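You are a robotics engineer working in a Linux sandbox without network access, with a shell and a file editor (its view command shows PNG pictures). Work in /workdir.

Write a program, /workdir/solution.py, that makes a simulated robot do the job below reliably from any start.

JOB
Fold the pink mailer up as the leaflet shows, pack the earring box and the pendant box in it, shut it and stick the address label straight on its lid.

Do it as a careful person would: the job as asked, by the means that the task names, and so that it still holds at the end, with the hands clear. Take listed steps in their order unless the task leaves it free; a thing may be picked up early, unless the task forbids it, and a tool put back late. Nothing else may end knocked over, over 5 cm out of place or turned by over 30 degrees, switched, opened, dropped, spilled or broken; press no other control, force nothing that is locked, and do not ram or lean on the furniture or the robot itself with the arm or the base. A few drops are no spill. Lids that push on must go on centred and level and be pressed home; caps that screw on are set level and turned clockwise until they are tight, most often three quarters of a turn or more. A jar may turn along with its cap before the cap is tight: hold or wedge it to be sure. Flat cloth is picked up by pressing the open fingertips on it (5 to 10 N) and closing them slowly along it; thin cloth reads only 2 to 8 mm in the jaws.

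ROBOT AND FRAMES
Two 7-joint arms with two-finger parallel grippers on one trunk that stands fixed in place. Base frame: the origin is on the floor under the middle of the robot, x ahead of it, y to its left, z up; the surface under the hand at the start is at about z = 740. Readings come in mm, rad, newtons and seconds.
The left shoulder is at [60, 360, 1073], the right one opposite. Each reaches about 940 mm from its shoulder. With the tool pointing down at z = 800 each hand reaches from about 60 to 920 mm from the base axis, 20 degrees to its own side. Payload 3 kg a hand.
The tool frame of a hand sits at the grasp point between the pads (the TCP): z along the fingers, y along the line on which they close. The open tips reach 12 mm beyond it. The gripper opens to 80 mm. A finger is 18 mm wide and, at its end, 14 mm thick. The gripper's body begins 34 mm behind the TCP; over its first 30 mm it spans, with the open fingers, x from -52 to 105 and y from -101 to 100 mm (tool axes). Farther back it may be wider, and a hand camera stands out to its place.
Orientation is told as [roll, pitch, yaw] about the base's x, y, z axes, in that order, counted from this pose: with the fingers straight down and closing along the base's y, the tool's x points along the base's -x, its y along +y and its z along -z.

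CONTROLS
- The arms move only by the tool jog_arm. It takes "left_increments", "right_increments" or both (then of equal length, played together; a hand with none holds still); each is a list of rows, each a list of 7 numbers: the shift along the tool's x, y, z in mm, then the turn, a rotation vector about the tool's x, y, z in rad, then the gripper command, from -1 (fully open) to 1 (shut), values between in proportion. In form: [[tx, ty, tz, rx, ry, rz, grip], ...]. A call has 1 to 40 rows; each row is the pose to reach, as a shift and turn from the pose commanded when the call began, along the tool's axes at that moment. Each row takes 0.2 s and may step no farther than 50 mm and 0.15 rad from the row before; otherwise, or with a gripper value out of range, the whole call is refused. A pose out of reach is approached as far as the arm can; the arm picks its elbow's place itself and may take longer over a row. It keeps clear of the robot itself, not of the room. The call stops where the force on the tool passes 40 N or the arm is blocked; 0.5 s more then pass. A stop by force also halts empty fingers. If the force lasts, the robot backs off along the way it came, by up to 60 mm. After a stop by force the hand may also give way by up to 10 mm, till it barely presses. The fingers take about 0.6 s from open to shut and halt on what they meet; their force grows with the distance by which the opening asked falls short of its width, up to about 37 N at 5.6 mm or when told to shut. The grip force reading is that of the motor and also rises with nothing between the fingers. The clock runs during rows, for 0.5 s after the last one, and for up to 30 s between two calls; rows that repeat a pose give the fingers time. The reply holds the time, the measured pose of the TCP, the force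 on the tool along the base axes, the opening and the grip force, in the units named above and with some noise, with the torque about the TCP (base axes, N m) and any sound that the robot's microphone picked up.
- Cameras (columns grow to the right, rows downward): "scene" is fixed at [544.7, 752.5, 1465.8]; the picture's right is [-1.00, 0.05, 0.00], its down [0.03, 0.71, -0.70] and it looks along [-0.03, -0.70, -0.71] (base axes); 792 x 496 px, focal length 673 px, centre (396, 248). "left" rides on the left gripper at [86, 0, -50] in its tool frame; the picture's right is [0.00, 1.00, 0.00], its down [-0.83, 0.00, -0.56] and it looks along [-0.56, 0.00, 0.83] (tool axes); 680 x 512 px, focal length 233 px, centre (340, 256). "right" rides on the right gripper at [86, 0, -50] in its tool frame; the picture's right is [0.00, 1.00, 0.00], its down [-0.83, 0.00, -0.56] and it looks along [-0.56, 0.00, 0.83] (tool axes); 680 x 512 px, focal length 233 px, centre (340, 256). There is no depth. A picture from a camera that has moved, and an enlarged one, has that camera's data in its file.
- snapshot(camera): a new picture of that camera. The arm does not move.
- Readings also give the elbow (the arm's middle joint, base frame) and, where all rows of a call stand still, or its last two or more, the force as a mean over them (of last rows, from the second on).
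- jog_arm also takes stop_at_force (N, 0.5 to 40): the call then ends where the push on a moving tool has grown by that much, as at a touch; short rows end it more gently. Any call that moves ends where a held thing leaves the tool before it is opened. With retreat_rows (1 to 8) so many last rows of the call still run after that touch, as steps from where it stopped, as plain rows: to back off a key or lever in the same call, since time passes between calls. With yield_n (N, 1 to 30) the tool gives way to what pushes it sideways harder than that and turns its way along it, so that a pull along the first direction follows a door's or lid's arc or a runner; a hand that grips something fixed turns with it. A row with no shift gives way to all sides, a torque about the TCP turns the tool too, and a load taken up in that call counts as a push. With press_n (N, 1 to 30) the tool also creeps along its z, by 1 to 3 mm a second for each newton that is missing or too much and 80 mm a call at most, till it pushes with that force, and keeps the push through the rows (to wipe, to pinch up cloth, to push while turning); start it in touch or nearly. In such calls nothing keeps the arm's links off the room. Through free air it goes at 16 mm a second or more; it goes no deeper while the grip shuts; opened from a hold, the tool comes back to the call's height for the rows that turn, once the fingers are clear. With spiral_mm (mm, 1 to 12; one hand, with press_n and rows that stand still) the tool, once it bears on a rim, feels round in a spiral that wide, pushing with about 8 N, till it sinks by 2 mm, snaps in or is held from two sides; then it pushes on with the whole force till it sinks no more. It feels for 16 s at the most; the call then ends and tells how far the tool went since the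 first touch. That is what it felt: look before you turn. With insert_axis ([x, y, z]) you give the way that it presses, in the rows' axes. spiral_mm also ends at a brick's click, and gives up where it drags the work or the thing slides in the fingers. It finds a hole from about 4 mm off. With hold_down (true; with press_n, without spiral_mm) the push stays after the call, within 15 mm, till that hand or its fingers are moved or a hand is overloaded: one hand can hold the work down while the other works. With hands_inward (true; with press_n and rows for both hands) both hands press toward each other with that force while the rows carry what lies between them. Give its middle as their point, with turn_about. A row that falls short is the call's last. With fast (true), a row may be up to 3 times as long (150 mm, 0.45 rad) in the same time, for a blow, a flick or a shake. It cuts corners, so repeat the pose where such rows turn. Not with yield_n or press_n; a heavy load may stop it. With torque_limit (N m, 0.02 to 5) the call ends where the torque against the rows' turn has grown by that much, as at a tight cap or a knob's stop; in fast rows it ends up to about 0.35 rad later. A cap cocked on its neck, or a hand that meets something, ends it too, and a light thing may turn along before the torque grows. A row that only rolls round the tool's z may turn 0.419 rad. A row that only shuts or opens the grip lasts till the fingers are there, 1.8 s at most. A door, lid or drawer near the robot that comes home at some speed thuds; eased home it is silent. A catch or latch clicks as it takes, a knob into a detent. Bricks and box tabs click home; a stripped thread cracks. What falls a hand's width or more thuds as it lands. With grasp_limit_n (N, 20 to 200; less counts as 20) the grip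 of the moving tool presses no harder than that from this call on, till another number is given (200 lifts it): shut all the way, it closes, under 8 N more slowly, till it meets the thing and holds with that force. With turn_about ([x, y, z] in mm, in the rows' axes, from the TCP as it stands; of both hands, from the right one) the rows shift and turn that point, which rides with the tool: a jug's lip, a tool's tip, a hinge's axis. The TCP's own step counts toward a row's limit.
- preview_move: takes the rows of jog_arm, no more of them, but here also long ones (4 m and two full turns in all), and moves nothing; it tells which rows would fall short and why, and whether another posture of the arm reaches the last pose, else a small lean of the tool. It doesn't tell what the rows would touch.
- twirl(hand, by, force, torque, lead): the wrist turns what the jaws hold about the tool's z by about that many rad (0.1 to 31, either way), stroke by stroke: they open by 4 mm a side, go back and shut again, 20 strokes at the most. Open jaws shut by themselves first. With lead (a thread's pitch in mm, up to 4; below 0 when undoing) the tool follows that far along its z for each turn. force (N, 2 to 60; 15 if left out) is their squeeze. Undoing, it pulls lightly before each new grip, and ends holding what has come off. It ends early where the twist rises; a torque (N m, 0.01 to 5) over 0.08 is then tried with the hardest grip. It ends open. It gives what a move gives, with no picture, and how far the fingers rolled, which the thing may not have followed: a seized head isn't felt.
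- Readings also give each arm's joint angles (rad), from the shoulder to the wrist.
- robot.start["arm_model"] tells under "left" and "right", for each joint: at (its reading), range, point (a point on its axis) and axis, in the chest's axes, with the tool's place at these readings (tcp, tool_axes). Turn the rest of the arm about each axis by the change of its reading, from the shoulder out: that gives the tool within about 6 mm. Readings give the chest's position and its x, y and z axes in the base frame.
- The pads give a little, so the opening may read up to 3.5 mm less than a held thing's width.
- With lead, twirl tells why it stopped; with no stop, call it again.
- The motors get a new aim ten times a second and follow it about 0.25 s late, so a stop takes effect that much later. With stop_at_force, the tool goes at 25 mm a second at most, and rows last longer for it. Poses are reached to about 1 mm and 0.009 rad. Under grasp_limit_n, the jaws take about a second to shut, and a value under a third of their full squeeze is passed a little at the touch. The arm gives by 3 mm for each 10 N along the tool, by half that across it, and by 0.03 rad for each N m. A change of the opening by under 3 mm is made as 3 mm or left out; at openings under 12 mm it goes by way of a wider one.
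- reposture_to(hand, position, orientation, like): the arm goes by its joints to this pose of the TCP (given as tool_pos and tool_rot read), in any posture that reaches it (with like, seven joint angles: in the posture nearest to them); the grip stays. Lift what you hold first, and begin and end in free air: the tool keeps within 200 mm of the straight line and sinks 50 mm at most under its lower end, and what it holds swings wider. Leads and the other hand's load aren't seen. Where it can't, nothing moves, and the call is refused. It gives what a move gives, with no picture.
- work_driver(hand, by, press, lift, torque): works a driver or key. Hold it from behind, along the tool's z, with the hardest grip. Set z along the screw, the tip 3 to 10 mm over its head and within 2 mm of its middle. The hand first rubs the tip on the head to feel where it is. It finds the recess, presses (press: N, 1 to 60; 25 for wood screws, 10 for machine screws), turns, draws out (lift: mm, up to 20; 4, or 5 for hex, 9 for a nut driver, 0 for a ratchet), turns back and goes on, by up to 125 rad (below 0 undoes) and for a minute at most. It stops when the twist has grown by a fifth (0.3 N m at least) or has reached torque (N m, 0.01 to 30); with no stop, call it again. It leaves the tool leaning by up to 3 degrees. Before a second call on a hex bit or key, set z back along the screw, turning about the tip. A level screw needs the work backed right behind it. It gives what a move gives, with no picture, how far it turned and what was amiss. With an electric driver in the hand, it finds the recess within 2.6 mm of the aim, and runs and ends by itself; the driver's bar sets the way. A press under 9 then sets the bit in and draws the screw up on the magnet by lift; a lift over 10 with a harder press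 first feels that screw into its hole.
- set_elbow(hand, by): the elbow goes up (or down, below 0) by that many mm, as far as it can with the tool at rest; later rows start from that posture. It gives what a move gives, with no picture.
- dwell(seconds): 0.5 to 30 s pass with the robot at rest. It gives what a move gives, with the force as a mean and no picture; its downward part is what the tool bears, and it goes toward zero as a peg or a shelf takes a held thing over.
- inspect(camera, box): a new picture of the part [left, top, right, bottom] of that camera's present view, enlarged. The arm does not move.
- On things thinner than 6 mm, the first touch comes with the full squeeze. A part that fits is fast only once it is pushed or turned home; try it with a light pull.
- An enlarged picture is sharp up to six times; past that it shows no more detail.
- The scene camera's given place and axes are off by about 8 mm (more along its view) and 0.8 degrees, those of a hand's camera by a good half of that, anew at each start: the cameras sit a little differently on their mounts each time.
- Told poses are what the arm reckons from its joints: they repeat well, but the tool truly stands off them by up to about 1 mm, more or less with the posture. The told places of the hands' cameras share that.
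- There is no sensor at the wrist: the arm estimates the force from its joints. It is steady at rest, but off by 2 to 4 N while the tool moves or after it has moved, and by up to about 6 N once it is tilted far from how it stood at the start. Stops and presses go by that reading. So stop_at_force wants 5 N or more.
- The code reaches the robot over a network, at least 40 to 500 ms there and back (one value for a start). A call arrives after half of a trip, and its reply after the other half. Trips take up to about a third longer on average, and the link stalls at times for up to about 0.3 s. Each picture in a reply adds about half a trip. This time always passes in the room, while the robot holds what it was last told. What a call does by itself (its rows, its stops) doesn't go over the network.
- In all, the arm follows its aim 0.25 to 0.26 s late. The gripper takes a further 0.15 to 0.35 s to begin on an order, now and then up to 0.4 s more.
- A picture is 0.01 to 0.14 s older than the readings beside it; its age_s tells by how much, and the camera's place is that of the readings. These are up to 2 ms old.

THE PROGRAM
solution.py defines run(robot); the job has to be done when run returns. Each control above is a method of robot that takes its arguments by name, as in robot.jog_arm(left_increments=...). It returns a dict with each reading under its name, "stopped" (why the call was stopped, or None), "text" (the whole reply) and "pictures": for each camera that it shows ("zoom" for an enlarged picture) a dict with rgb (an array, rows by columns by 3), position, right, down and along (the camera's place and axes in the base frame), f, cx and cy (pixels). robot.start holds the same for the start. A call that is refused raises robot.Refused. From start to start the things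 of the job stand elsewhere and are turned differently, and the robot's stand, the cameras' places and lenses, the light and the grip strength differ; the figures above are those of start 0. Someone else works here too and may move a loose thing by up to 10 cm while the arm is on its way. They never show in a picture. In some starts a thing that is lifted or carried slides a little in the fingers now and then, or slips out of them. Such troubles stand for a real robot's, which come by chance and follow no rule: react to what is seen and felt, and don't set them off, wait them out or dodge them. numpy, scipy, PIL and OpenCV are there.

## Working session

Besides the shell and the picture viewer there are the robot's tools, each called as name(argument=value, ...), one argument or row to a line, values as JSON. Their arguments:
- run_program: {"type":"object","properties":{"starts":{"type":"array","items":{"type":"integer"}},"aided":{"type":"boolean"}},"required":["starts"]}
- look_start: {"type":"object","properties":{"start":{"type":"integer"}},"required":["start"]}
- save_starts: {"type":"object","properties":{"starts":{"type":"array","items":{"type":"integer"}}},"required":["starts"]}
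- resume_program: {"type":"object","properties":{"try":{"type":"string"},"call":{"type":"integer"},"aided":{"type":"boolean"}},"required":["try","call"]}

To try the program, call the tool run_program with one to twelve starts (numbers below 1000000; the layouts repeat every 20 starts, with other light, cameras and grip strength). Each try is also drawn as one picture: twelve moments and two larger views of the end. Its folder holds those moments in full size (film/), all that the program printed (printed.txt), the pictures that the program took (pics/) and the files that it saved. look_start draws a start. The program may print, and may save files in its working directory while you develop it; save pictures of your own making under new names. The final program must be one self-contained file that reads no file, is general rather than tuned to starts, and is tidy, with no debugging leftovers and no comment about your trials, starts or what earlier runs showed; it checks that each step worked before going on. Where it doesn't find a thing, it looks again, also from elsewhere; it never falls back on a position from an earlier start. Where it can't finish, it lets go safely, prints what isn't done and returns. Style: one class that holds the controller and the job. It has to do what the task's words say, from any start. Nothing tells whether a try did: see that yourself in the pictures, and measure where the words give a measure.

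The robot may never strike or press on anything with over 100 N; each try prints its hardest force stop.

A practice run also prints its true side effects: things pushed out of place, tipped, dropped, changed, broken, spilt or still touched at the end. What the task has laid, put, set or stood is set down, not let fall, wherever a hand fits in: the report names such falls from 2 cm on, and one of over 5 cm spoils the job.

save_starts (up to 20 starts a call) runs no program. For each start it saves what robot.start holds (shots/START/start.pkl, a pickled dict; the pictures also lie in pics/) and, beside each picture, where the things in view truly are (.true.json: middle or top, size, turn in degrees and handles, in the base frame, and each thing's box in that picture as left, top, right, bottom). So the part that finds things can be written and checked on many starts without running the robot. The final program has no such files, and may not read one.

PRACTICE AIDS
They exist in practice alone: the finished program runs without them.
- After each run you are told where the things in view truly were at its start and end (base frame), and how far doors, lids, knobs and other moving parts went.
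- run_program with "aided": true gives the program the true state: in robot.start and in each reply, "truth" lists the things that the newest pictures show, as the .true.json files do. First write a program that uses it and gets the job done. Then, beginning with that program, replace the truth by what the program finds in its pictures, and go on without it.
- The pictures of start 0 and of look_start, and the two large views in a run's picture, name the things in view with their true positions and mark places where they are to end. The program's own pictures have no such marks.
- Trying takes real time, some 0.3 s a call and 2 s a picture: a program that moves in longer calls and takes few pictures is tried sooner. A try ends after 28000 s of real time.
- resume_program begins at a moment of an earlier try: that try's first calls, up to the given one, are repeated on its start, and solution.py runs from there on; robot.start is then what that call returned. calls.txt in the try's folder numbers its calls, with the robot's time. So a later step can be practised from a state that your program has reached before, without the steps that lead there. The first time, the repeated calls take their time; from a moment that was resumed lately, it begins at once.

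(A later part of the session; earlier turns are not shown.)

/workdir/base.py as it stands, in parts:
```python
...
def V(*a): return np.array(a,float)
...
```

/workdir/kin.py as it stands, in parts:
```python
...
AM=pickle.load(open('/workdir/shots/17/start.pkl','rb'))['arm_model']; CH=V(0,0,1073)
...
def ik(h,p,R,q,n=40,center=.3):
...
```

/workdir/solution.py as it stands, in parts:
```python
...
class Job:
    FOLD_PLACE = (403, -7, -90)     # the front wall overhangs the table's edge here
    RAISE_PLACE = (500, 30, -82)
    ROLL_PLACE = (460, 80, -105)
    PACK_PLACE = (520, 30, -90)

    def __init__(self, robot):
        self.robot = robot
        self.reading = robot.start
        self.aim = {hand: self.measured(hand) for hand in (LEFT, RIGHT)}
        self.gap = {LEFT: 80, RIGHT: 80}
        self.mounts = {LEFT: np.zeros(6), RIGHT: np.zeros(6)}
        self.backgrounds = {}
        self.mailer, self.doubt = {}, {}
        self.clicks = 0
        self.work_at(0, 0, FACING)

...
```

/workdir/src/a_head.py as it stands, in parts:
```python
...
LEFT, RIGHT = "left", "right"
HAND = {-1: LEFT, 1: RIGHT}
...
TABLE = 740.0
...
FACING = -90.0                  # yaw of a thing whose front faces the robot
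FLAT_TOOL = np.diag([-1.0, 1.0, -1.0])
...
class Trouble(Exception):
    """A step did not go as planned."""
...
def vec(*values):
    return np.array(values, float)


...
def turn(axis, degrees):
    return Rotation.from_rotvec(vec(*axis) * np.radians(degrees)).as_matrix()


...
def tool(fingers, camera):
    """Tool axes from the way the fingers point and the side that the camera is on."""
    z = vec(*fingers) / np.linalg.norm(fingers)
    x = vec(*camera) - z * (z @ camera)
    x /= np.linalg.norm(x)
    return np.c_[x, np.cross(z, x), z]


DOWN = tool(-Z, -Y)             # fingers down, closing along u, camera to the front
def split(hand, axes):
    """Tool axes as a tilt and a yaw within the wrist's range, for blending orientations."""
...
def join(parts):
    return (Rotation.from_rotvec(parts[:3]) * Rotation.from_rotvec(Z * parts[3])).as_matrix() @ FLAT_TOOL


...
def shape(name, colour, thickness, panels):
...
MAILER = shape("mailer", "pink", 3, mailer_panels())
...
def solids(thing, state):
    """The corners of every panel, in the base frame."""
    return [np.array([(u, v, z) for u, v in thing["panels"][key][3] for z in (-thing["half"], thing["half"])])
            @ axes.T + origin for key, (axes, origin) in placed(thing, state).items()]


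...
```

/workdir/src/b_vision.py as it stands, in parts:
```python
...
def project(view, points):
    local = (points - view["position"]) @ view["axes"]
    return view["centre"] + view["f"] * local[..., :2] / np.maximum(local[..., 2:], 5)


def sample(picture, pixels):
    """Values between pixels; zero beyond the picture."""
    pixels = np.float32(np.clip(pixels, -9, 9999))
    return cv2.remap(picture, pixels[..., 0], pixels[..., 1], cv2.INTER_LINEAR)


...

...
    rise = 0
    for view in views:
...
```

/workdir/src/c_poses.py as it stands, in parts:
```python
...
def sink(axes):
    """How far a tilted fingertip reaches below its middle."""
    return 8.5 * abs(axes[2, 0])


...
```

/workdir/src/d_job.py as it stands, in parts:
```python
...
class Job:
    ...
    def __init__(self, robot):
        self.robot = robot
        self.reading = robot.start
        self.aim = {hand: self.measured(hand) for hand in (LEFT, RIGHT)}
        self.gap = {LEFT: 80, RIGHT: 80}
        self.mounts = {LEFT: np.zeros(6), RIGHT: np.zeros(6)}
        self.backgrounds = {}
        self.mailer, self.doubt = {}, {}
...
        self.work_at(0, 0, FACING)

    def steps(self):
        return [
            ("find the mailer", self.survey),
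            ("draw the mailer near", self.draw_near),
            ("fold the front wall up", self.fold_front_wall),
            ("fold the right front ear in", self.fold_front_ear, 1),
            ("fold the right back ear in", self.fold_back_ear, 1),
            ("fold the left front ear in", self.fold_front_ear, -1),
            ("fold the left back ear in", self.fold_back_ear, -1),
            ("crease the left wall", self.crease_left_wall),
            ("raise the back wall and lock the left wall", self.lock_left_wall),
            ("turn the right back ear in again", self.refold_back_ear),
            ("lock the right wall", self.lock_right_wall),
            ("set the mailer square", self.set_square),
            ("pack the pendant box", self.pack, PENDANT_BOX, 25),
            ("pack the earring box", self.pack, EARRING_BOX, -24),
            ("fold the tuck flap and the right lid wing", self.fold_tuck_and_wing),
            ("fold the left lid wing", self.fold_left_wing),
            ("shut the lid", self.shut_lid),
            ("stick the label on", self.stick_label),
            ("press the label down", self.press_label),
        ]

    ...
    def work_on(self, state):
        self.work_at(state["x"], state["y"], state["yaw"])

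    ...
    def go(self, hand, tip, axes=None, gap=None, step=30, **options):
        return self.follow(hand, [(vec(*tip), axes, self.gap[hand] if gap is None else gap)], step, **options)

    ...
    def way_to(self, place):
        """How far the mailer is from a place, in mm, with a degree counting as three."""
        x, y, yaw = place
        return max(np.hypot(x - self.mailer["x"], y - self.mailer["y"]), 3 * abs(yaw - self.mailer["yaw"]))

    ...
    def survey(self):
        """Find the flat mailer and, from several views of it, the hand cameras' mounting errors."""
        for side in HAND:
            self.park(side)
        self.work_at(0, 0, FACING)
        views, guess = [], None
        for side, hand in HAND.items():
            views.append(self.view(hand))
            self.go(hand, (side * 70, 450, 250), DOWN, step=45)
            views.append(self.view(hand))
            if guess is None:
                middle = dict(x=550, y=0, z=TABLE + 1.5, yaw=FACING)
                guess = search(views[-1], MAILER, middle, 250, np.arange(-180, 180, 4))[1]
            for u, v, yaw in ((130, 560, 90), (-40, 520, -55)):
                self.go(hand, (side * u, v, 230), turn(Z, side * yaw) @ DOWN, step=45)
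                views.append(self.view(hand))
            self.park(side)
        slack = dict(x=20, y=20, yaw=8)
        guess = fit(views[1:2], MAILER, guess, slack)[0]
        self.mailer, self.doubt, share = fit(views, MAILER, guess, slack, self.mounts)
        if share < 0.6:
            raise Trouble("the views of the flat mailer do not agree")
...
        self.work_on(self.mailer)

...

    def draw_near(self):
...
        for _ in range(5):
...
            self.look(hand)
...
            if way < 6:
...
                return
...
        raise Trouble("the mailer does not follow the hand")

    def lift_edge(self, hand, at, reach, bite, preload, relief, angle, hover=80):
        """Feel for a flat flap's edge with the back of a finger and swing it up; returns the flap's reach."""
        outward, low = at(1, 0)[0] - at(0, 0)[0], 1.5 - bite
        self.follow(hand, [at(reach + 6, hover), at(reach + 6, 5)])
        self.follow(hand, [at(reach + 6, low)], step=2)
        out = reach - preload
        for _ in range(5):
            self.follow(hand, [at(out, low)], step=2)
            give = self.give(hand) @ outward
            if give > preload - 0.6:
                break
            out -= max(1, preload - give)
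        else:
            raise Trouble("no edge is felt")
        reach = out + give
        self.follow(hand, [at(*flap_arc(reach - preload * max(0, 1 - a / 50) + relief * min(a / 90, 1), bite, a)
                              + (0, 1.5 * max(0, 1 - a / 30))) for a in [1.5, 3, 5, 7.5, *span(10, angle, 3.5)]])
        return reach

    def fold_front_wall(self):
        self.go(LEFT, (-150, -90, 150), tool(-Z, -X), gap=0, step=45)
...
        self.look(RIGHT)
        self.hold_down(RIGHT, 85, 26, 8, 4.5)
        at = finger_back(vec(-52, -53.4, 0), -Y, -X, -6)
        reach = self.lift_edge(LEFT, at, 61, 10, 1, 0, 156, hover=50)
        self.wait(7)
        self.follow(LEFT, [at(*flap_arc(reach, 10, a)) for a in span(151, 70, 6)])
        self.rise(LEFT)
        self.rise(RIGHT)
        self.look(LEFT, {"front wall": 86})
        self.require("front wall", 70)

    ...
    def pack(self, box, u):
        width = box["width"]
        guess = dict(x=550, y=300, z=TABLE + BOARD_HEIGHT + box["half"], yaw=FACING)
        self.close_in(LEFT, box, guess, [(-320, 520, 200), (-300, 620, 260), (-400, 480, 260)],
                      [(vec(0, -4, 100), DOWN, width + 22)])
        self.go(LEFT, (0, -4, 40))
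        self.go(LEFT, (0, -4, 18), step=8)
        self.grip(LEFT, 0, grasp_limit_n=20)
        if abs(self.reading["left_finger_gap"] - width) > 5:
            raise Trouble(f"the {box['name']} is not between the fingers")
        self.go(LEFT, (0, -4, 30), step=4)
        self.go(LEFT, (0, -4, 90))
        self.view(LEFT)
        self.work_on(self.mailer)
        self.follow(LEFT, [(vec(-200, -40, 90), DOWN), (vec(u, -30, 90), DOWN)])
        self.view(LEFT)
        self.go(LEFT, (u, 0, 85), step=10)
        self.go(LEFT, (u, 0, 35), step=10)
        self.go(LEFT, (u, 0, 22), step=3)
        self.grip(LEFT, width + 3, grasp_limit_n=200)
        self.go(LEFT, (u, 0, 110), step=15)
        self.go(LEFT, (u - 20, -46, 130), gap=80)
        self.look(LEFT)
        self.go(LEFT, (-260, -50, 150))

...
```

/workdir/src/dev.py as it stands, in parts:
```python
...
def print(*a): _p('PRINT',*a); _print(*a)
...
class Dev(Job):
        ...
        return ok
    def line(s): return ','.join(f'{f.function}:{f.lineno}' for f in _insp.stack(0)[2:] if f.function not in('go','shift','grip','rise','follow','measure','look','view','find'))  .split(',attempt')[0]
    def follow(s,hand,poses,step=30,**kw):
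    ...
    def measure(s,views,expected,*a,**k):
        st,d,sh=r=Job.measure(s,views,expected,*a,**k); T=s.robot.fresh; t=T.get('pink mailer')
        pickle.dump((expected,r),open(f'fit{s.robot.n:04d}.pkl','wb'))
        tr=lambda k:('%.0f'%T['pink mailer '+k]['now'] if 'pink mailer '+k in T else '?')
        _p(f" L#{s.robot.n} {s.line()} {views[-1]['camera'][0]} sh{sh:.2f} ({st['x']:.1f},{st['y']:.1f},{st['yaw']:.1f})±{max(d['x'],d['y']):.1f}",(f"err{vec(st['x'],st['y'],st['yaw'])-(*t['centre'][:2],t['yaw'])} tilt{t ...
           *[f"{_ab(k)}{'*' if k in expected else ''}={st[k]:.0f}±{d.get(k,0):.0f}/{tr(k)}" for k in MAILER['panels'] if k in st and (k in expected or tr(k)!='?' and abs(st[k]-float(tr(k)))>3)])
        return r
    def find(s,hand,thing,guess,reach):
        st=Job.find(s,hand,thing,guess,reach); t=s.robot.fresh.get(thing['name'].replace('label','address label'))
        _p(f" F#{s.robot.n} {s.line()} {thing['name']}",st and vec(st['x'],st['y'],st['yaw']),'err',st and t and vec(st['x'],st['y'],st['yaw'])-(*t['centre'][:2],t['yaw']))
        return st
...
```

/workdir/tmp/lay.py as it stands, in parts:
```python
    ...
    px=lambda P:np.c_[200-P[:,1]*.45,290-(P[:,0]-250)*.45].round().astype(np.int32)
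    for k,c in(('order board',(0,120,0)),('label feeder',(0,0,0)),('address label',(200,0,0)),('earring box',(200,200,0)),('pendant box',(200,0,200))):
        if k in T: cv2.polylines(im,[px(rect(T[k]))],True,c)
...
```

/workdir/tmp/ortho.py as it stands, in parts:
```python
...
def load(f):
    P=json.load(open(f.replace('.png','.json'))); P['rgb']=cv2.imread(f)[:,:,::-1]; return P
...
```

```bash
cd /workdir && python - <<'E'
s=open('src/d_job.py').read()
a=s.index("    def draw_near(self):"); b=s.index("    def lift_edge(")
s=s[:a]+'''    def draw_near(self):
        """Slide the blank square to the table's edge, pressing on the wall top that lies farther from it."""
        side = 1 if self.mailer["yaw"] > FACING else -1
        hand, place = HAND[side], vec(self.table_edge + 68, -5, FACING)
        axes = turn(Y, -side * 20) @ tool(-Z, side * X)
        spot = vec(side * 155, 0, sink(axes) - 0.5)
        for _ in range(5):
            self.go(hand, (side * 110, 0, 150), turn(Y, side * 20) @ axes, gap=80, step=45)
            self.look(hand)
            way = self.way_to(place)
            if way < 6:
                self.go(hand, (side * 200, 0, 170), DOWN, step=45)
                return
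            self.follow(hand, [(spot + 60 * Z, axes), (spot + 8 * Z, axes)])
            self.go(hand, spot, step=1.5)
            here = vec(*(self.mailer[key] for key in ("x", "y", "yaw")))
            self.haul(hand, [(spot, axes)] * int(way / 3 + 1), here + (place - here) * 1.12)
            self.rise(hand, 60)
        raise Trouble("the mailer does not follow the hand")

'''+s[b:]
s=s.replace("    FOLD_PLACE = (403, -7, -90)     # the front wall overhangs the table's edge here\n","")
s=s.replace('''            raise Trouble("the views of the flat mailer do not agree")
''','''            raise Trouble("the views of the flat mailer do not agree")
        self.table_edge = table_edge(views)
''').replace("        self.clicks = 0\n","        self.table_edge, self.clicks = None, 0\n")
s=s.replace('''        self.go(LEFT, (-150, -90, 150), tool(-Z, -X), gap=0, step=45)
''','''        self.go(LEFT, (-150, -90, 150), tool(-Z, -X), gap=0, step=45)
        self.go(RIGHT, (85, 26, 130), DOWN, step=45)
        self.look(RIGHT)
''')
open('src/d_job.py','w').write(s)
s=open('src/b_vision.py').read()
s=s.rstrip()+'''


def table_edge(views):
    """The x at which the darker floor gives way to the table."""
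    grid = np.stack(np.meshgrid(range(250, 450), range(-450, 450, 4), [TABLE]), -1)[:, :, 0]
    rise = 0
    for view in views:
        pixels = project(view, grid)
        light, seen = sample(view["log"], pixels).mean(2), sample(view["free"], pixels) > 0.9
        rise += (np.clip(light[:, 4:] - light[:, :-4], -0.3, 0.3) * seen[:, 4:] * seen[:, :-4]).sum(0)
    return 252.0 + rise.argmax()


'''
open('src/b_vision.py','w').write(s)
E
cat > dry.py <<'E'
import pickle,glob,sys,types
import kin
exec(''.join(open(f).read() for f in sorted(glob.glob('src/[a-d]_*.py'))))
np.set_printoptions(suppress=True,precision=1,linewidth=200)
LAY=pickle.load(open('tmp/layouts.pkl','rb'))
def hbox(g):
    g=g/2; return dict(body=(-21,21,-101,101,46,117),black=(-52,-20,-18,18,56,94),cam=(78,114,-14,14,62,98),brk=(20,80,-14,14,72,110),wrist=(-48,48,-48,48,124,260),f1=(-9,9,g,g+14,0,20),f2=(-9,9,-g-14,-g,0,20),k1=(-10,10,g,g+26,28,46),k2=(-10,10,-g-26,-g,28,46))
from functools import lru_cache
@lru_cache(None)
def hpts(g):
    P=[];N=[]
    for n,b in hbox(g).items():
        ax=[np.linspace(b[2*i],b[2*i+1],int((b[2*i+1]-b[2*i])/12)+2) for i in range(3)]; q=np.stack(np.meshgrid(*ax,indexing='ij'),-1); m=np.zeros(q.shape[:3],bool); m[[0,-1]]=m[:,[0,-1]]=m[:,:,[0,-1]]=True; q=q[m]
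        if n=='wrist': q[:,:2]*=(50/np.maximum(50,np.hypot(q[:,0],q[:,1])))[:,None]
        P.append(q*[1,1,-1]); N+=[n]*len(q)
    return np.vstack(P),N
def bsdf(q,b):
    d=np.abs(q-vec(b[0]+b[1],b[2]+b[3],b[4]+b[5])/2)-vec(b[1]-b[0],b[3]-b[2],b[5]-b[4])/2
    if b[4]==124: d=np.c_[np.hypot(q[:,0],q[:,1])-50,d[:,2]]
    return np.linalg.norm(np.maximum(d,0),axis=1)+np.minimum(d.max(1),0)
class Dry(Job):
    def __init__(s,n):
        s.L=LAY[n]; s.aim={h:(vec(480,330*(1 if h==LEFT else -1),1000),FLAT_TOOL) for h in(LEFT,RIGHT)}; s.gap={LEFT:80,RIGHT:80}; s.clicks=0; s.rec=[]; s.table_edge=350; s.doubt={}
        m=s.L['pink mailer']; s.mailer=dict(x=m[0],y=m[1],z=741.5,yaw=m[3]); s.work_on(s.mailer); s.robot=types.SimpleNamespace(Refused=KeyError); s.reading={'left_finger_gap':46}
        s.hook(n)
    def hook(s,n): pass
    def survey(s): pass
    def wait(s,t): pass
    def view(s,h): pass
    def give(s,h): return vec(2*np.sign(s.tip(h)[0]),-1,0)
    def look(s,h,e=None,**k): s.mailer.update(e or {}); s.work_on(s.mailer)
    def find(s,h,thing,*a): m=s.L[thing['name'].replace('label','address label')]; return dict(x=m[0],y=m[1],z=m[2],yaw=m[3])
    def haul(s,h,poses,place):
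        a=vec(*(s.mailer[k] for k in('x','y','yaw'))); Job.haul(s,h,poses,place)
        if s.stage==1: s.mailer.update(zip(('x','y','yaw'),a+(place-a)/1.12)); s.work_on(s.mailer)
    def follow(s,h,poses,step=30,**k):
        tip,axes=s.aim[h]; import inspect
        where=[f'{f.function}:{f.lineno}' for f in inspect.stack(0)[1:5] if f.function not in('go','shift','grip','rise','<module>','dry')][0]
        for t,a,*g in poses:
            s.gap[h]=g[0] if g else s.gap[h]; t=s.origin+s.axes@t; a=axes if a is None else s.axes@a; b,c=split(h,axes),split(h,a); n=int(max(np.linalg.norm(t-tip)/15,np.linalg.norm(c-b)/.15))+1
            for k in np.arange(1,n+1)/n: s.aim[h]=(tip+(t-tip)*k,join(b+(c-b)*k)); s.rec.append((s.stage,where,h,dict(s.aim),dict(s.gap),dict(s.mailer)))
            tip,axes=t,a
        s.clicks+=1
def dry(n,cls=Dry):
    j=cls(n)
    for j.stage,(name,f,*a) in enumerate(j.steps()): f(*a)
    return j
def obstacles(j,stage):
    L=j.L; O=[('feeder',L['label feeder'],(-60,60,-65,59,0,75)),('board',L['order board'],(-60,60,-120,120,0,11))]
    if stage<17: O+=[('label',L['address label'],(-30,30,-40,40,73,76))]
    if stage<12: O+=[('pendant',L['pendant box'],(-22,22,-43,43,0,29))]
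    if stage<13: O+=[('earring',L['earring box'],(-24,24,-31,31,0,29))]
    return O
def static(j,lim=15):
    out={}
    for i,(stage,where,h,aim,gap,m) in enumerate(j.rec):
        P,N=hpts(round(gap[h])); W=P@aim[h][1].T+aim[h][0]; C=np.vstack(solids(MAILER,m)) if i%3==0 else None
        for n,p,b in obstacles(j,stage):
            f=lambda W:bsdf((W-vec(p[0],p[1],740))@turn(Z,p[3]),b)
            d=f(W); k=(stage,n)
            if not(stage in(12,13) and n=='board' or stage==17 and n=='feeder' and 0) and d.min()<out.get(k,(lim,))[0]: out[k]=(d.min(),where,N[d.argmin()])
            if C is not None and stage<12:
                d=f(C).min(); k=(stage,n+'-card')
                if d<out.get(k,(5,))[0]: out[k]=(d,where,'')
    return ' '.join(f'{k[0]}:{k[1]}/{v[2]}={v[0]:.0f}@{v[1].split(":")[1]}' for k,v in out.items())
def hands(j,lim=15):
    out={}
    for stage,where,h,aim,gap,m in j.rec:
        o=LEFT if h==RIGHT else RIGHT
        if np.linalg.norm(aim[h][0]-aim[o][0])>400: continue
        P,N=hpts(round(gap[h])); q=((P@aim[h][1].T+aim[h][0]-aim[o][0])@aim[o][1])*[1,1,-1]
        for n,b in hbox(gap[o]).items():
            d=bsdf(q,b)
            if d.min()<out.get((stage,where),(lim,))[0]: out[stage,where]=(d.min(),N[d.argmin()],n)
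    return ' '.join(f'{k[0]}:{k[1]}:{v[1]}-{v[2]}={v[0]:.0f}' for k,v in out.items())
def margins(j,lim=.15):
    q={h:kin.V(*kin.AM[h]['at']) for h in(LEFT,RIGHT)}; out={}
    for stage,where,h,aim,gap,m in j.rec:
        t,a=aim[h]; q[h],e,mg=kin.ik(h,t-12*a[:,2],a,q[h],10); v=mg.min() if e<.01 else -e
        if v<out.get((stage,where),(lim,))[0]: out[stage,where]=(v,h[0],mg.argmin()+1)
    return ' '.join(f'{k[0]}:{k[1]}:{v[1]}q{v[2]}={v[0]:.2f}' for k,v in out.items())
E
cat > /tmp/k.py <<'E'
from dry import *
j=dry(0); print(len(j.rec)); print('hands',hands(j)); print('ik',margins(j))
for n in range(20): print(n,static(dry(n)))
E
time ./k
```

```text
2162
hands 4:fold_back_ear:839:body-body=7 4:fold_back_ear:841:body-body=7 6:fold_back_ear:839:body-body=7 6:fold_back_ear:841:body-body=7 7:roll_wall:864:body-body=7 7:crease_left_wall:873:body-body=7 8:lock_left_wall:911:body-body=9 9:refold_back_ear:939:body-body=-2 9:refold_back_ear:941:body-body=-2 10:roll_wall:864:body-body=4 10:squeeze_wall:882:body-body=4 10:squeeze_wall:883:body-body=4 10:squeeze_wall:884:body-body=4 10:squeeze_wall:885:body-body=4 10:squeeze_wall:886:body-body=4 17:stick_label:1085:body-body=14
ik 2:fold_front_wall:793:lq4=0.14 2:lift_edge:776:lq4=0.14
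0 4:feeder/body=-15@776 4:label/body=-0@777 7:board/f1=8@863 9:feeder/body=1@937 17:feeder/f1=3@1070
1 4:feeder/body=4@776 7:board/f1=-5@776 9:feeder/body=10@937 17:feeder/f1=3@1070
2 7:board/f1=10@863 17:feeder/f1=3@1070
3 1:feeder-card/=2@760 4:feeder/body=-7@776 8:feeder/body=10@898 9:feeder/body=1@937 17:feeder/f1=3@1070
4 9:feeder/body=12@937 17:feeder/f1=3@1070
5 7:board/f1=10@863 9:feeder/body=14@937 17:feeder/f1=3@1070
6 4:feeder/body=-2@776 7:board/f1=13@862 9:feeder/body=1@937 17:feeder/f1=3@1070
7 4:feeder/body=2@776 9:feeder/body=4@937 17:feeder/f1=3@1070
8 4:feeder/body=12@837 9:feeder/body=5@937 17:feeder/f1=3@1070
9 4:feeder/body=0@776 9:feeder/body=1@937 17:feeder/f1=3@1070
10 4:feeder/body=-11@776 4:label/body=4@777 9:feeder/body=1@937 9:label/body=15@937 17:feeder/f1=3@1070
11 7:board/f1=3@776 7:earring/f1=10@862 17:feeder/f1=3@1070
12 4:feeder/body=9@776 9:feeder/body=7@937 17:feeder/f1=3@1070
13 4:feeder/body=-1@776 9:feeder/body=1@937 17:feeder/f1=3@1070
14 4:feeder/body=3@776 7:board/f1=11@862 9:feeder/body=1@937 17:feeder/f1=3@1070
15 7:board/f1=8@863 9:feeder/body=9@937 17:feeder/f1=3@1070
16 4:feeder/body=8@776 4:label/body=9@777 9:feeder/body=2@937 17:feeder/f1=3@1070
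17 4:feeder/body=12@776 17:feeder/f1=3@1070
18 17:feeder/f1=3@1070
19 1:board-card/=5@760 4:feeder/body=-21@777 4:label/body=0@777 9:feeder/body=1@937 9:label/body=14@937 17:feeder/f1=3@1070
real	0m38.209s
user	0m38.224s
sys	0m0.092s
```

```bash
cd /workdir; wc -l src/*.py; cat src/a_head.py; cat mk2; cat lv
```

```text
  166 src/a_head.py
  190 src/b_vision.py
  131 src/c_poses.py
  621 src/d_job.py
   68 src/dev.py
 1176 total
"""Fold the pink mailer, pack the two jewellery boxes, shut it and stick the label on.

Work is planned in the frame of the thing at hand: u to its right, v to its back and z up from
the table, in mm and degrees.  A pose is (fingertip, tool axes) or (fingertip, tool axes, opening).
Things are found by fitting their outlines to the hand cameras' pictures.
"""
import cv2
import numpy as np
from scipy.spatial.transform import Rotation

LEFT, RIGHT = "left", "right"
HAND = {-1: LEFT, 1: RIGHT}
X, Y, Z = np.eye(3)
TABLE = 740.0
TIP = 12.0                      # the fingertips' reach beyond the TCP
FACING = -90.0                  # yaw of a thing whose front faces the robot
FLAT_TOOL = np.diag([-1.0, 1.0, -1.0])
LOWEST_YAW = {LEFT: -262.0, RIGHT: -88.0}   # each wrist reaches one full turn from here


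class Trouble(Exception):
    """A step did not go as planned."""


# ---------------------------------------------------------------- geometry

def vec(*values):
    return np.array(values, float)


def sin(degrees):
    return np.sin(np.radians(degrees))


def cos(degrees):
    return np.cos(np.radians(degrees))


def heading(degrees):
    return vec(cos(degrees), sin(degrees))


def turn(axis, degrees):
    return Rotation.from_rotvec(vec(*axis) * np.radians(degrees)).as_matrix()


def span(first, last, step):
    """Even steps from first to last, both included."""
    return np.linspace(first, last, int(np.ceil(abs(last - first) / step)) + 1)


def tool(fingers, camera):
    """Tool axes from the way the fingers point and the side that the camera is on."""
    z = vec(*fingers) / np.linalg.norm(fingers)
    x = vec(*camera) - z * (z @ camera)
    x /= np.linalg.norm(x)
    return np.c_[x, np.cross(z, x), z]


DOWN = tool(-Z, -Y)             # fingers down, closing along u, camera to the front


def split(hand, axes):
    """Tool axes as a tilt and a yaw within the wrist's range, for blending orientations."""
    normal = np.cross(-Z, axes[:, 2])
    size = np.linalg.norm(normal)
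    tilt = normal * np.arctan2(size, -axes[2, 2]) / max(size, 1e-9)
    level = Rotation.from_rotvec(-tilt).as_matrix() @ axes @ FLAT_TOOL
    lowest = np.radians(LOWEST_YAW[hand])
    return np.r_[tilt, (np.arctan2(level[1, 0], level[0, 0]) - lowest) % (2 * np.pi) + lowest]


def join(parts):
    return (Rotation.from_rotvec(parts[:3]) * Rotation.from_rotvec(Z * parts[3])).as_matrix() @ FLAT_TOOL


# ---------------------------------------------------------------- shapes
# A shape is a tree of flat panels, name -> (parent, point on the hinge, hinge axis, outline).
# Its state holds x, y, z and yaw of the first panel's middle and an angle for each hinge.

def rectangle(u0, u1, v0, v1):
    return [(u0, v0), (u1, v0), (u1, v1), (u0, v1)]


def shape(name, colour, thickness, panels):
    rims = {}
    for key, (*_, outline) in panels.items():
        corners = np.c_[outline, np.zeros(len(outline))]
        rim = []
        for a, b in zip(corners, np.roll(corners, -1, 0)):
            length = np.linalg.norm(b - a)
            count = max(1, int(length / 4))
            rim += [np.r_[a + (b - a) * (k + 0.5) / count, (b - a) / length] for k in range(count)]
        rims[key] = np.array(rim)
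    return dict(name=name, colour=colour, half=thickness / 2, panels=panels, rims=rims)


def slab(name, colour, width, length, thickness):
    outline = rectangle(-width / 2, width / 2, -length / 2, length / 2)
    return dict(shape(name, colour, thickness, {"base": (None, None, None, outline)}), width=width)


def part(side, name):
    return f"{HAND[side]} {name}"


def mailer_panels():
    ear = [(80, 58), (130, 58), (130, 97.3), (105, 111.5), (80, 113.3)]
    wing = [(73, 117), (79, 118), (93, 125), (105.5, 135.5), (124.5, 161), (124.5, 195.5), (73, 213.5)]
    tuck = [(68, 221), (68, 253), (66, 261), (61, 268.5), (54, 273.3), (46, 275)]
    panels = {
        "base": (None, None, None, rectangle(-83, 83, -54.4, 54.4)),
        "front wall": ("base", -54.4 * Y, -X, rectangle(-80, 80, -115.5, -54.4)),
        "back wall": ("base", 54.4 * Y, X, rectangle(-80, 80, 54.4, 116)),
        "lid": ("back wall", 116 * Y, X, rectangle(-73, 73, 116, 220.5)),
        "tuck flap": ("lid", 221 * Y, X, tuck + [(-u, v) for u, v in tuck[::-1]]),
    }
    for side in HAND:
        for name, parent, hinge, outline in (
                ("front ear", "front wall", 80, [(u, -v) for u, v in ear]),
                ("back ear", "back wall", 80, ear),
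                ("lid wing", "lid", 73, wing),
                ("outer wall", "base", 83, rectangle(83, 144, -55.7, 55.7)),
                ("wall top", part(side, "outer wall"), 144, rectangle(144, 150.7, -51.5, 51.5)),
                ("inner wall", part(side, "wall top"), 150.7,
                 [(150.7, -51.5), (210.8, -48.5), (210.8, 48.5), (150.7, 51.5)])):
            panels[part(side, name)] = (parent, side * hinge * X, -side * Y, [(side * u, v) for u, v in outline])
    return panels


MAILER = shape("mailer", "pink", 3, mailer_panels())
EARRING_BOX = slab("earring box", "teal", 48, 62, 18)
PENDANT_BOX = slab("pendant box", "purple", 44, 85, 18)
LABEL = slab("label", "white", 60, 80, 0)
BOARD_HEIGHT, FEEDER_HEIGHT, LID_HEIGHT = 11.0, 75.0, 64.5


def placed(thing, state):
    """Axes and origin of every panel, in the base frame."""
    frames = {}
    for key, (parent, point, axis, _) in thing["panels"].items():
        if parent is None:
            frames[key] = turn(Z, state["yaw"]), vec(state["x"], state["y"], state["z"])
        else:
            axes, origin = frames[parent]
            fold = turn(axis, state.get(key, 0))
            frames[key] = axes @ fold, origin + axes @ (point - fold @ point)
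    return frames


def solids(thing, state):
    """The corners of every panel, in the base frame."""
    return [np.array([(u, v, z) for u, v in thing["panels"][key][3] for z in (-thing["half"], thing["half"])])
            @ axes.T + origin for key, (axes, origin) in placed(thing, state).items()]


def hand_solids(tip, axes, gap):
    """Points on the parts of a hand, a little enlarged."""
    g = gap / 2
    boxes = [(-23, 23, -103, 103, 44, 125), (-54, 116, -20, 20, 54, 112), (-52, 52, -52, 52, 120, 320),
             (-11, 11, g - 2, g + 17, -2, 22), (-12, 12, g - 2, g + 29, 20, 46),
             (-11, 11, -g - 17, 2 - g, -2, 22), (-12, 12, -g - 29, 2 - g, 20, 46)]
    grids = [np.mgrid[x0:x1:5j, y0:y1:5j, -d0:-d1:5j] for x0, x1, y0, y1, d0, d1 in boxes]
    return [grid.reshape(3, -1).T @ axes.T + tip for grid in grids]


#!/usr/bin/env python3
"""./mk2 final | ./mk2 [LAST] | ./mk2 RUN_START FIRST [LAST]"""
import sys,pickle,glob
src=''.join(open(f).read() for f in sorted(glob.glob('src/[a-d]_*.py'))); a=sys.argv[1:]
X=''
if a[:1]==['x']: a=a[1:]; X=open('/tmp/x.py').read()
if a!=['final']:
    r,first,last=None,0,99
    if len(a)==1: last=int(a[0])
    elif a:
        run,st=a[0].split('_'); d=f'runs/{int(run):03d}_start{st}'; first=int(a[1]); r=pickle.load(open(d+'/states.pkl','rb'))[first]; print('resume',d[5:],'call',r[0])
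        if len(a)>2: last=int(a[2])
    src+=f'\nRESUME={r!r}\nFIRST,LAST={first},{last}\n'+open('src/dev.py').read()+X
compile(src,'s','exec'); open('solution.py','w').write(src)
#!/bin/bash
# ./lv RUN_START [pattern]  : stage, look and trouble lines (or lines matching the pattern)
r=${1%_*}; s=${1#*_}; f=$(printf "/workdir/runs/%03d_start%s/log.txt" $((10#$r)) $s)
if [ -z "$2" ]; then grep -vE '^ m#' $f; grep -E '^ m#.*(heard|short|stop)' $f; else grep -E "$2" $f; fi | sed -e 's/  */ /g' -e 's/\[ /[/g' | cut -c1-${3:-200}
```

```bash
cd /workdir; cat src/b_vision.py src/c_poses.py
```

```text
# ---------------------------------------------------------------- vision

# colour -> (weights of log red, green and blue; least step at an edge; level over the background)
COLOURS = {"pink": ((1, -1.5, 0.5), 0.14, 0.16), "purple": ((1, -1.5, 0.5), 0.25, 0.58),
           "teal": ((-1, 1.5, -0.5), 0.25, 0.3), "white": ((0.33, 0.33, 0.33), 0.3, -0.4),
           "pale": ((-1, 1.5, -0.5), 0.14, -0.16)}


def channel(view, colour):
    return view["log"] @ np.float32(COLOURS[colour][0])


def mount(view, error):
    """Correct a view's camera by a shift (mm) and a turn (degrees) in its own axes."""
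    position, axes = view["told"]
    view["position"], view["axes"] = position + axes @ error[:3], axes @ turn(error[3:], 1)


def project(view, points):
    local = (points - view["position"]) @ view["axes"]
    return view["centre"] + view["f"] * local[..., :2] / np.maximum(local[..., 2:], 5)


def sample(picture, pixels):
    """Values between pixels; zero beyond the picture."""
    pixels = np.float32(np.clip(pixels, -9, 9999))
    return cv2.remap(picture, pixels[..., 0], pixels[..., 1], cv2.INTER_LINEAR)


def fill(size, polygons):
    mask = np.zeros(size, np.uint8)
    for polygon in polygons:
        if len(polygon):
            cv2.fillConvexPoly(mask, cv2.convexHull(np.int32(np.round(polygon * 16))), 1, cv2.LINE_8, 4)
    return np.float32(mask)


def draw(view, bodies):
    """The silhouette of convex bodies in a view."""
    ahead = [body[(body - view["position"]) @ view["axes"][:, 2] > 12] for body in bodies]
    return fill(view["log"].shape[:2], [project(view, body) for body in ahead])


def evidence(view, colour):
    """+1 where a view shows the colour, -1 where it shows something else, 0 where it is blind."""
    level = view["background"] @ COLOURS[colour][0] + COLOURS[colour][2]
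    return np.float32(np.clip((channel(view, colour) - level) * 10, -1, 1) * view["free"])


def contour(view, thing, state):
    """Points of the thing's rims that lie on its silhouette: panels, places, outward normals."""
    mask = draw(view, solids(thing, state))
    found = []
    for key, (axes, origin) in placed(thing, state).items():
        points = thing["rims"][key][:, :3] @ axes.T + origin
        pixels = project(view, points)
        along = project(view, points + thing["rims"][key][:, 3:] @ axes.T) - pixels
        normals = along[:, ::-1] * (1, -1) / (np.linalg.norm(along, axis=1, keepdims=True) + 1e-9)
        face = thing["half"] * axes[:, 2]
        for outward in (normals, -normals):
            upper = ((project(view, points + face) - pixels) * outward).sum(1, keepdims=True)
            rim = points + face * np.sign(upper)
            across = project(view, rim)[:, None] + outward[:, None] * vec(-4, -1, 2, 3.5, 5)[:, None]
            inside = sample(mask, across) > 0.5
            keep = inside[:, 1] & ~inside[:, 2:].any(1) & (sample(view["free"], across).min(1) > 0.9)
            found += [(key, p, n) for p, n in zip(rim[keep], outward[keep])]
    return found


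def edge_offsets(picture, pixels, normals, reach, least_step):
    """How far along each normal the picture falls off, to a fraction of a pixel, and whether it does."""
    steps = np.arange(-reach - 3, reach + 3.1, 0.5)
    line = pixels[:, None] + normals[:, None] * steps[:, None]
    beside = (normals[:, ::-1] * (1, -1))[:, None]
    profile = np.mean([sample(picture, line + beside * k) for k in (-1, 0, 1)], 0)
    fall = cv2.filter2D(profile, -1, np.r_[np.ones(6), 0, -np.ones(6)][None])[:, 6:-6]
    steps = steps[6:-6]
    best = (fall * np.exp(-(steps / reach) ** 2 / 2)).argmax(1)
    window = np.take_along_axis(profile, best[:, None] + np.arange(13), 1)
    high, low = window[:, :3].mean(1), window[:, -3:].mean(1)
    share = np.clip((window[:, 1:-1] - low[:, None]) / np.maximum(high - low, 0.01)[:, None], -0.2, 1.2)
    return steps[best] + share.sum(1) / 2 - 2.75, (high - low > least_step) & (best > 0) & (best < len(steps) - 1)


def motion(thing, state, key, panels, points):
    """How points on the given panels move for one mm or degree of a state variable."""
    if key in ("x", "y", "z"):
        return np.eye(3)["xyz".index(key)]
    axes, origin = placed(thing, state)["base" if key == "yaw" else key]
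    if key == "yaw":
        return np.radians(np.cross(Z, points - origin))
    carried = {key}
    for name, (parent, *_) in thing["panels"].items():
        if parent in carried:
            carried.add(name)
    _, point, axis, _ = thing["panels"][key]
    moves = np.array([panel in carried for panel in panels])
    return np.radians(np.cross(axes @ axis, points - origin - axes @ point)) * moves[:, None]


def fit(views, thing, guess, slack, mounts=None):
    """Fit a thing's silhouette to the views, varying the state variables in slack by about that much.

    With mounts, the cameras' mounting errors are fitted too.  Returns the state, the uncertainty of
    each variable and the share of the silhouette that the worst view bears out.
    """
    keys, cameras = list(slack), list(mounts or ())
    spread = np.r_[[slack[key] for key in keys], [5, 5, 5, 0.6, 0.6, 0.6] * len(cameras)]
    pictures = [channel(view, thing["colour"]) for view in views]
    state, change = dict(guess), np.zeros(len(spread))
    for reach in (16, 10, 6, 4, 3, 3):
        slopes, misses, owners = [], [], []
        for number, (view, picture) in enumerate(zip(views, pictures)):
            rim = contour(view, thing, state)
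            if len(rim) < 12:
                return guess, slack, 0.0
            panels, points, normals = (np.array(column) for column in zip(*rim))
            offsets, seen = edge_offsets(picture, project(view, points), normals, reach, COLOURS[thing["colour"]][1])
            local = (points - view["position"]) @ view["axes"]
            pull = np.c_[normals, -(normals * local[:, :2]).sum(1) / local[:, 2]] * view["f"] / local[:, 2:]
            columns = [(motion(thing, state, key, panels, points) * (pull @ view["axes"].T)).sum(1) for key in keys]
            columns += [np.c_[-pull, np.radians(np.cross(pull, local))] * (view["camera"] == camera)
                        for camera in cameras]
            slopes.append(np.column_stack(columns))
            misses.append(np.where(seen, offsets, 1e3))
            owners += [number] * len(rim)
        slopes, misses, step = np.vstack(slopes), np.concatenate(misses), np.zeros(len(spread))
        for power in (1, 1, 2, 2):
            weights = (1 + ((misses - slopes @ step) / max(0.6, reach / 6)) ** 2) ** -power * (misses < 1e3)
            normal = slopes.T @ (slopes * weights[:, None]) + np.diag(spread ** -2.0)
            step = np.linalg.solve(normal, slopes.T @ (weights * misses) - change / spread ** 2)
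        change += step
        state.update({key: guess.get(key, 0) + delta for key, delta in zip(keys, change)})
        for camera, error in zip(cameras, change[len(keys):].reshape(-1, 6)):
            mounts[camera] = error.copy()
            for view in views:
                if view["camera"] == camera:
                    mount(view, error)
    borne_out = np.bincount(owners, np.abs(misses - slopes @ step) < 1.5) / np.bincount(owners)
    return state, dict(zip(keys, np.sqrt(np.diag(np.linalg.inv(normal))))), borne_out.min()


def scan(views, thing, state, key, angles):
    """The hinge angle at which the silhouette agrees best with the views; ties go to the expected one."""
    pictures = [evidence(view, thing["colour"]) for view in views]

    def score(angle):
        bodies = solids(thing, {**state, key: angle})
        return (sum((draw(view, bodies) * picture).sum() for view, picture in zip(views, pictures))
                - 4 * abs(angle - state[key]))
    return max([state[key], *angles], key=score)


def search(view, thing, guess, reach, turns, surround=None):
    """The best place for a thing within reach of a guess, from a top view of what the camera sees."""
    cell, size = 3.0, 110 if thing is MAILER else 45
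    eye, level = view["position"], guess["z"] + thing["half"]
    count = size + int(reach / cell)
    grid = np.stack(np.meshgrid(*[np.arange(-count, count + 1) * cell] * 2, [level]), -1)[:, :, 0]
    ground = sample(evidence(view, thing["colour"]), project(view, grid + (guess["x"], guess["y"], 0)))

    def shadow(body, state):
        cast = [eye + (points - eye) * (level - eye[2]) / np.minimum(points[:, 2:] - eye[2], -20)
                for points in solids(body, state)]
        return fill((2 * size + 1,) * 2, [(points[:, :2] - (state["x"], state["y"])) / cell + size for points in cast])

    best = -np.inf, guess
    for yaw in guess["yaw"] + turns:
        state = dict(guess, yaw=yaw)
        inside = shadow(thing, state)
        around = (shadow(surround, state) if surround else cv2.dilate(inside, np.ones((9, 9)))) * (1 - inside)
        scores = cv2.matchTemplate(ground, inside / inside.sum() - around / around.sum(), cv2.TM_CCORR)
        _, score, _, (column, row) = cv2.minMaxLoc(scores)
        if score > best[0]:
            best = score, dict(state, x=guess["x"] + (column + size - count) * cell,
                               y=guess["y"] + (row + size - count) * cell)
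    return best


def table_edge(views):
    """The x at which the darker floor gives way to the table."""
    grid = np.stack(np.meshgrid(range(250, 450), range(-450, 450, 4), [TABLE]), -1)[:, :, 0]
    rise = 0
    for view in views:
        pixels = project(view, grid)
        light, seen = sample(view["log"], pixels).mean(2), sample(view["free"], pixels) > 0.9
        rise += (np.clip(light[:, 4:] - light[:, :-4], -0.3, 0.3) * seen[:, 4:] * seen[:, :-4]).sum(0)
    return 252.0 + rise.argmax()


# ---------------------------------------------------------------- hand poses on the mailer

CORNER = vec(83, 1.5)           # an outer wall's hinge, as (distance from the middle, height)


def sink(axes):
    """How far a tilted fingertip reaches below its middle."""
    return 8.5 * abs(axes[2, 0])


def finger_back(hinge, outward, camera, lean):
    """Poses of a shut hand whose finger's back stands some way out from a hinge and up from the table."""
    axes = turn(np.cross(outward, Z), lean) @ tool(-Z, camera)
    return lambda out, up: (hinge + outward * (out + 13) + Z * (up + 13 * sin(lean)), axes, 0)


def flap_arc(reach, bite, angle):
    """Where the finger's back carries a flap at this angle, the edge lying bite above the fingertip."""
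    point = reach * heading(angle) - (0, bite) if angle < 90 else (reach - bite) * heading(angle)
    return point + 1.5 * heading(angle - 90) + (0, 1.5)


def ear_axes(side, end, wall, ear):
    """The foot of an ear's hinge, the way up the hinge and the way along the ear; end is -1 at the front."""
    up, inward = vec(0, end * cos(wall), sin(wall)), vec(0, -end * sin(wall), cos(wall))
    return vec(side * 80, end * 54.4, 1.5), up, side * X * cos(ear) + inward * sin(ear)


def front_ear_pinch(side, wall, ear, out=0):
    foot, up, along = ear_axes(side, -1, wall, ear)
    return foot + up * (39 + out) + along * 40, tool(-up, along)


def back_ear_pinch(wall, ear, out=0):
    foot, up, along = ear_axes(1, 1, wall, ear)
    away = up * cos(32) + along * sin(32)
    return foot + up * 42 + along * 36 + away * out, tool(-away, along)


def back_ear_push(ear, out=0):
    """The open hand's inner finger against the right ear of the standing back wall."""
    foot, up, along = ear_axes(1, 1, 90, ear)
    axes, normal = turn(X, 20) @ DOWN, vec(sin(ear), cos(ear), 0)
    clear = 1.5 + out + 9 * abs(axes[:, 0] @ normal) + 7 * abs(axes[:, 1] @ normal)
    return foot + up * 38 + along * 40 + normal * clear + 47 * X, axes, 80


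def roll_pose(side, wall, curl, gap, v, pitch, out=0):
    """The inner pad carries the inner wall's edge, with the outer wall and the curl at these angles."""
    joint = CORNER + 61 * heading(wall) + 6.7 * heading(wall + curl / 2)
    angle, axes = wall + curl, turn(X, pitch) @ DOWN
    if angle < 90:
        pad = joint + 59.5 * heading(angle) + (14, -12)
    elif angle < 180:
        pad = joint + 47.5 * heading(angle) + (14, 0)
    else:
        pad = joint + 33.5 * heading(angle)
    s, z = pad + 1.5 * heading(angle - 90) + (gap / 2 + out, sink(axes) * (angle > 90))
    return vec(side * s, v, z), axes, gap


def roll_path(side, keys, v, pitch):
    """Roll poses through keys of (outer wall, curl, opening)."""
    poses = []
    for first, last in zip(keys, keys[1:]):
        wall, curl, gap = np.abs(vec(*last) - first)
        count = int(np.ceil(max(2 * wall + curl, gap) / 7))
        poses += [roll_pose(side, *key, v, pitch) for key in np.linspace(first, last, count + 1)[1:]]
    return poses


def wall_push(side, wall, height, gap, lean, out=0):
    """The outer pad on an outer wall, so far up from its hinge, with the hand leaning outward."""
    pad = CORNER + height * heading(wall)
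    if wall < 90 - lean:
        pad += 8 * heading(wall) - 8 * heading(90 - lean)
    s, z = pad + 1.5 * heading(wall - 90) - heading(-lean) * gap / 2 + (out, 0)
    return vec(side * s, -10, z), turn(Y, side * lean) @ turn(X, 6) @ DOWN, gap


def flap_push(hinge, flat, angle, reach, axes):
    """Shut fingertips on the outside of a flap of the upright lid, which folds toward the front."""
    along, normal = flat * cos(angle) - Y * sin(angle), flat * sin(angle) + Y * cos(angle)
    clear = 1.5 + 9 * abs(axes[:, 0] @ normal) + 14 * abs(axes[:, 1] @ normal)
    return hinge + along * reach + normal * clear, axes, 0


def wing_push(side, angle):
    tilt, swing = np.interp(angle, [0, 90, 160], [55, 47, 26]), np.interp(angle, [0, 160], [-15, 25])
    away = vec(side * cos(swing) * cos(tilt), -sin(swing) * cos(tilt), sin(tilt))
    return flap_push(vec(side * 73, 55, 122), side * X, angle, 36, tool(-away, -Z))


def tuck_push(angle):
    reach = np.interp(angle, [90, 130], [36, 44])
    return flap_push(vec(35, 55, 168), Z, angle, reach, turn(Y, 8) @ tool(-Z, X))


def lid_corner_pinch(out=0):
    away = vec(-sin(55), 0, cos(55))
    return vec(-60, 55, 146) + away * out, tool(-away, -X)


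def upright(angle):
    """The way that tips from straight up toward the front by an angle."""
    return vec(0, -sin(angle), cos(angle))


def tuck_pinch(angle, out=0):
    return vec(20, 55, 168) + upright(angle) * (36 + out), tool(-upright(angle), X)


def lid_straddle(lid, tuck, lean, on_lid=False):
    """The open hand over the lid's front crease: the front finger on the tuck flap, or the rear one on the lid."""
    gap, reach = 44, 36
    crease, across = vec(0, 54.6, 63) + 105 * upright(lid), upright(lean + 90)
    if on_lid:
        tip = crease - reach * upright(lid) + 1.5 * upright(lid - 90) + across * gap / 2
    else:
        beyond = 14 * (lid + tuck - lean < 90)
        tip = (crease + 1.5 * upright(lid + tuck - 90) + (reach + beyond) * upright(lid + tuck)
               - across * (gap / 2 + beyond))
    return tip, tool(-upright(lean), X), gap


LABEL_RISE = vec(0, -cos(40), sin(40))      # the way the label's held end points out of the pinch
LABEL_AWAY = LABEL_RISE * cos(50) - X * sin(50)
LABEL_AXES = tool(-LABEL_AWAY, X * cos(50) + LABEL_RISE * sin(50))
FEEDER_TOP = shape("feeder", "white", 0, {"base": (None, None, None, rectangle(-60, 60, -14, 100))})
```

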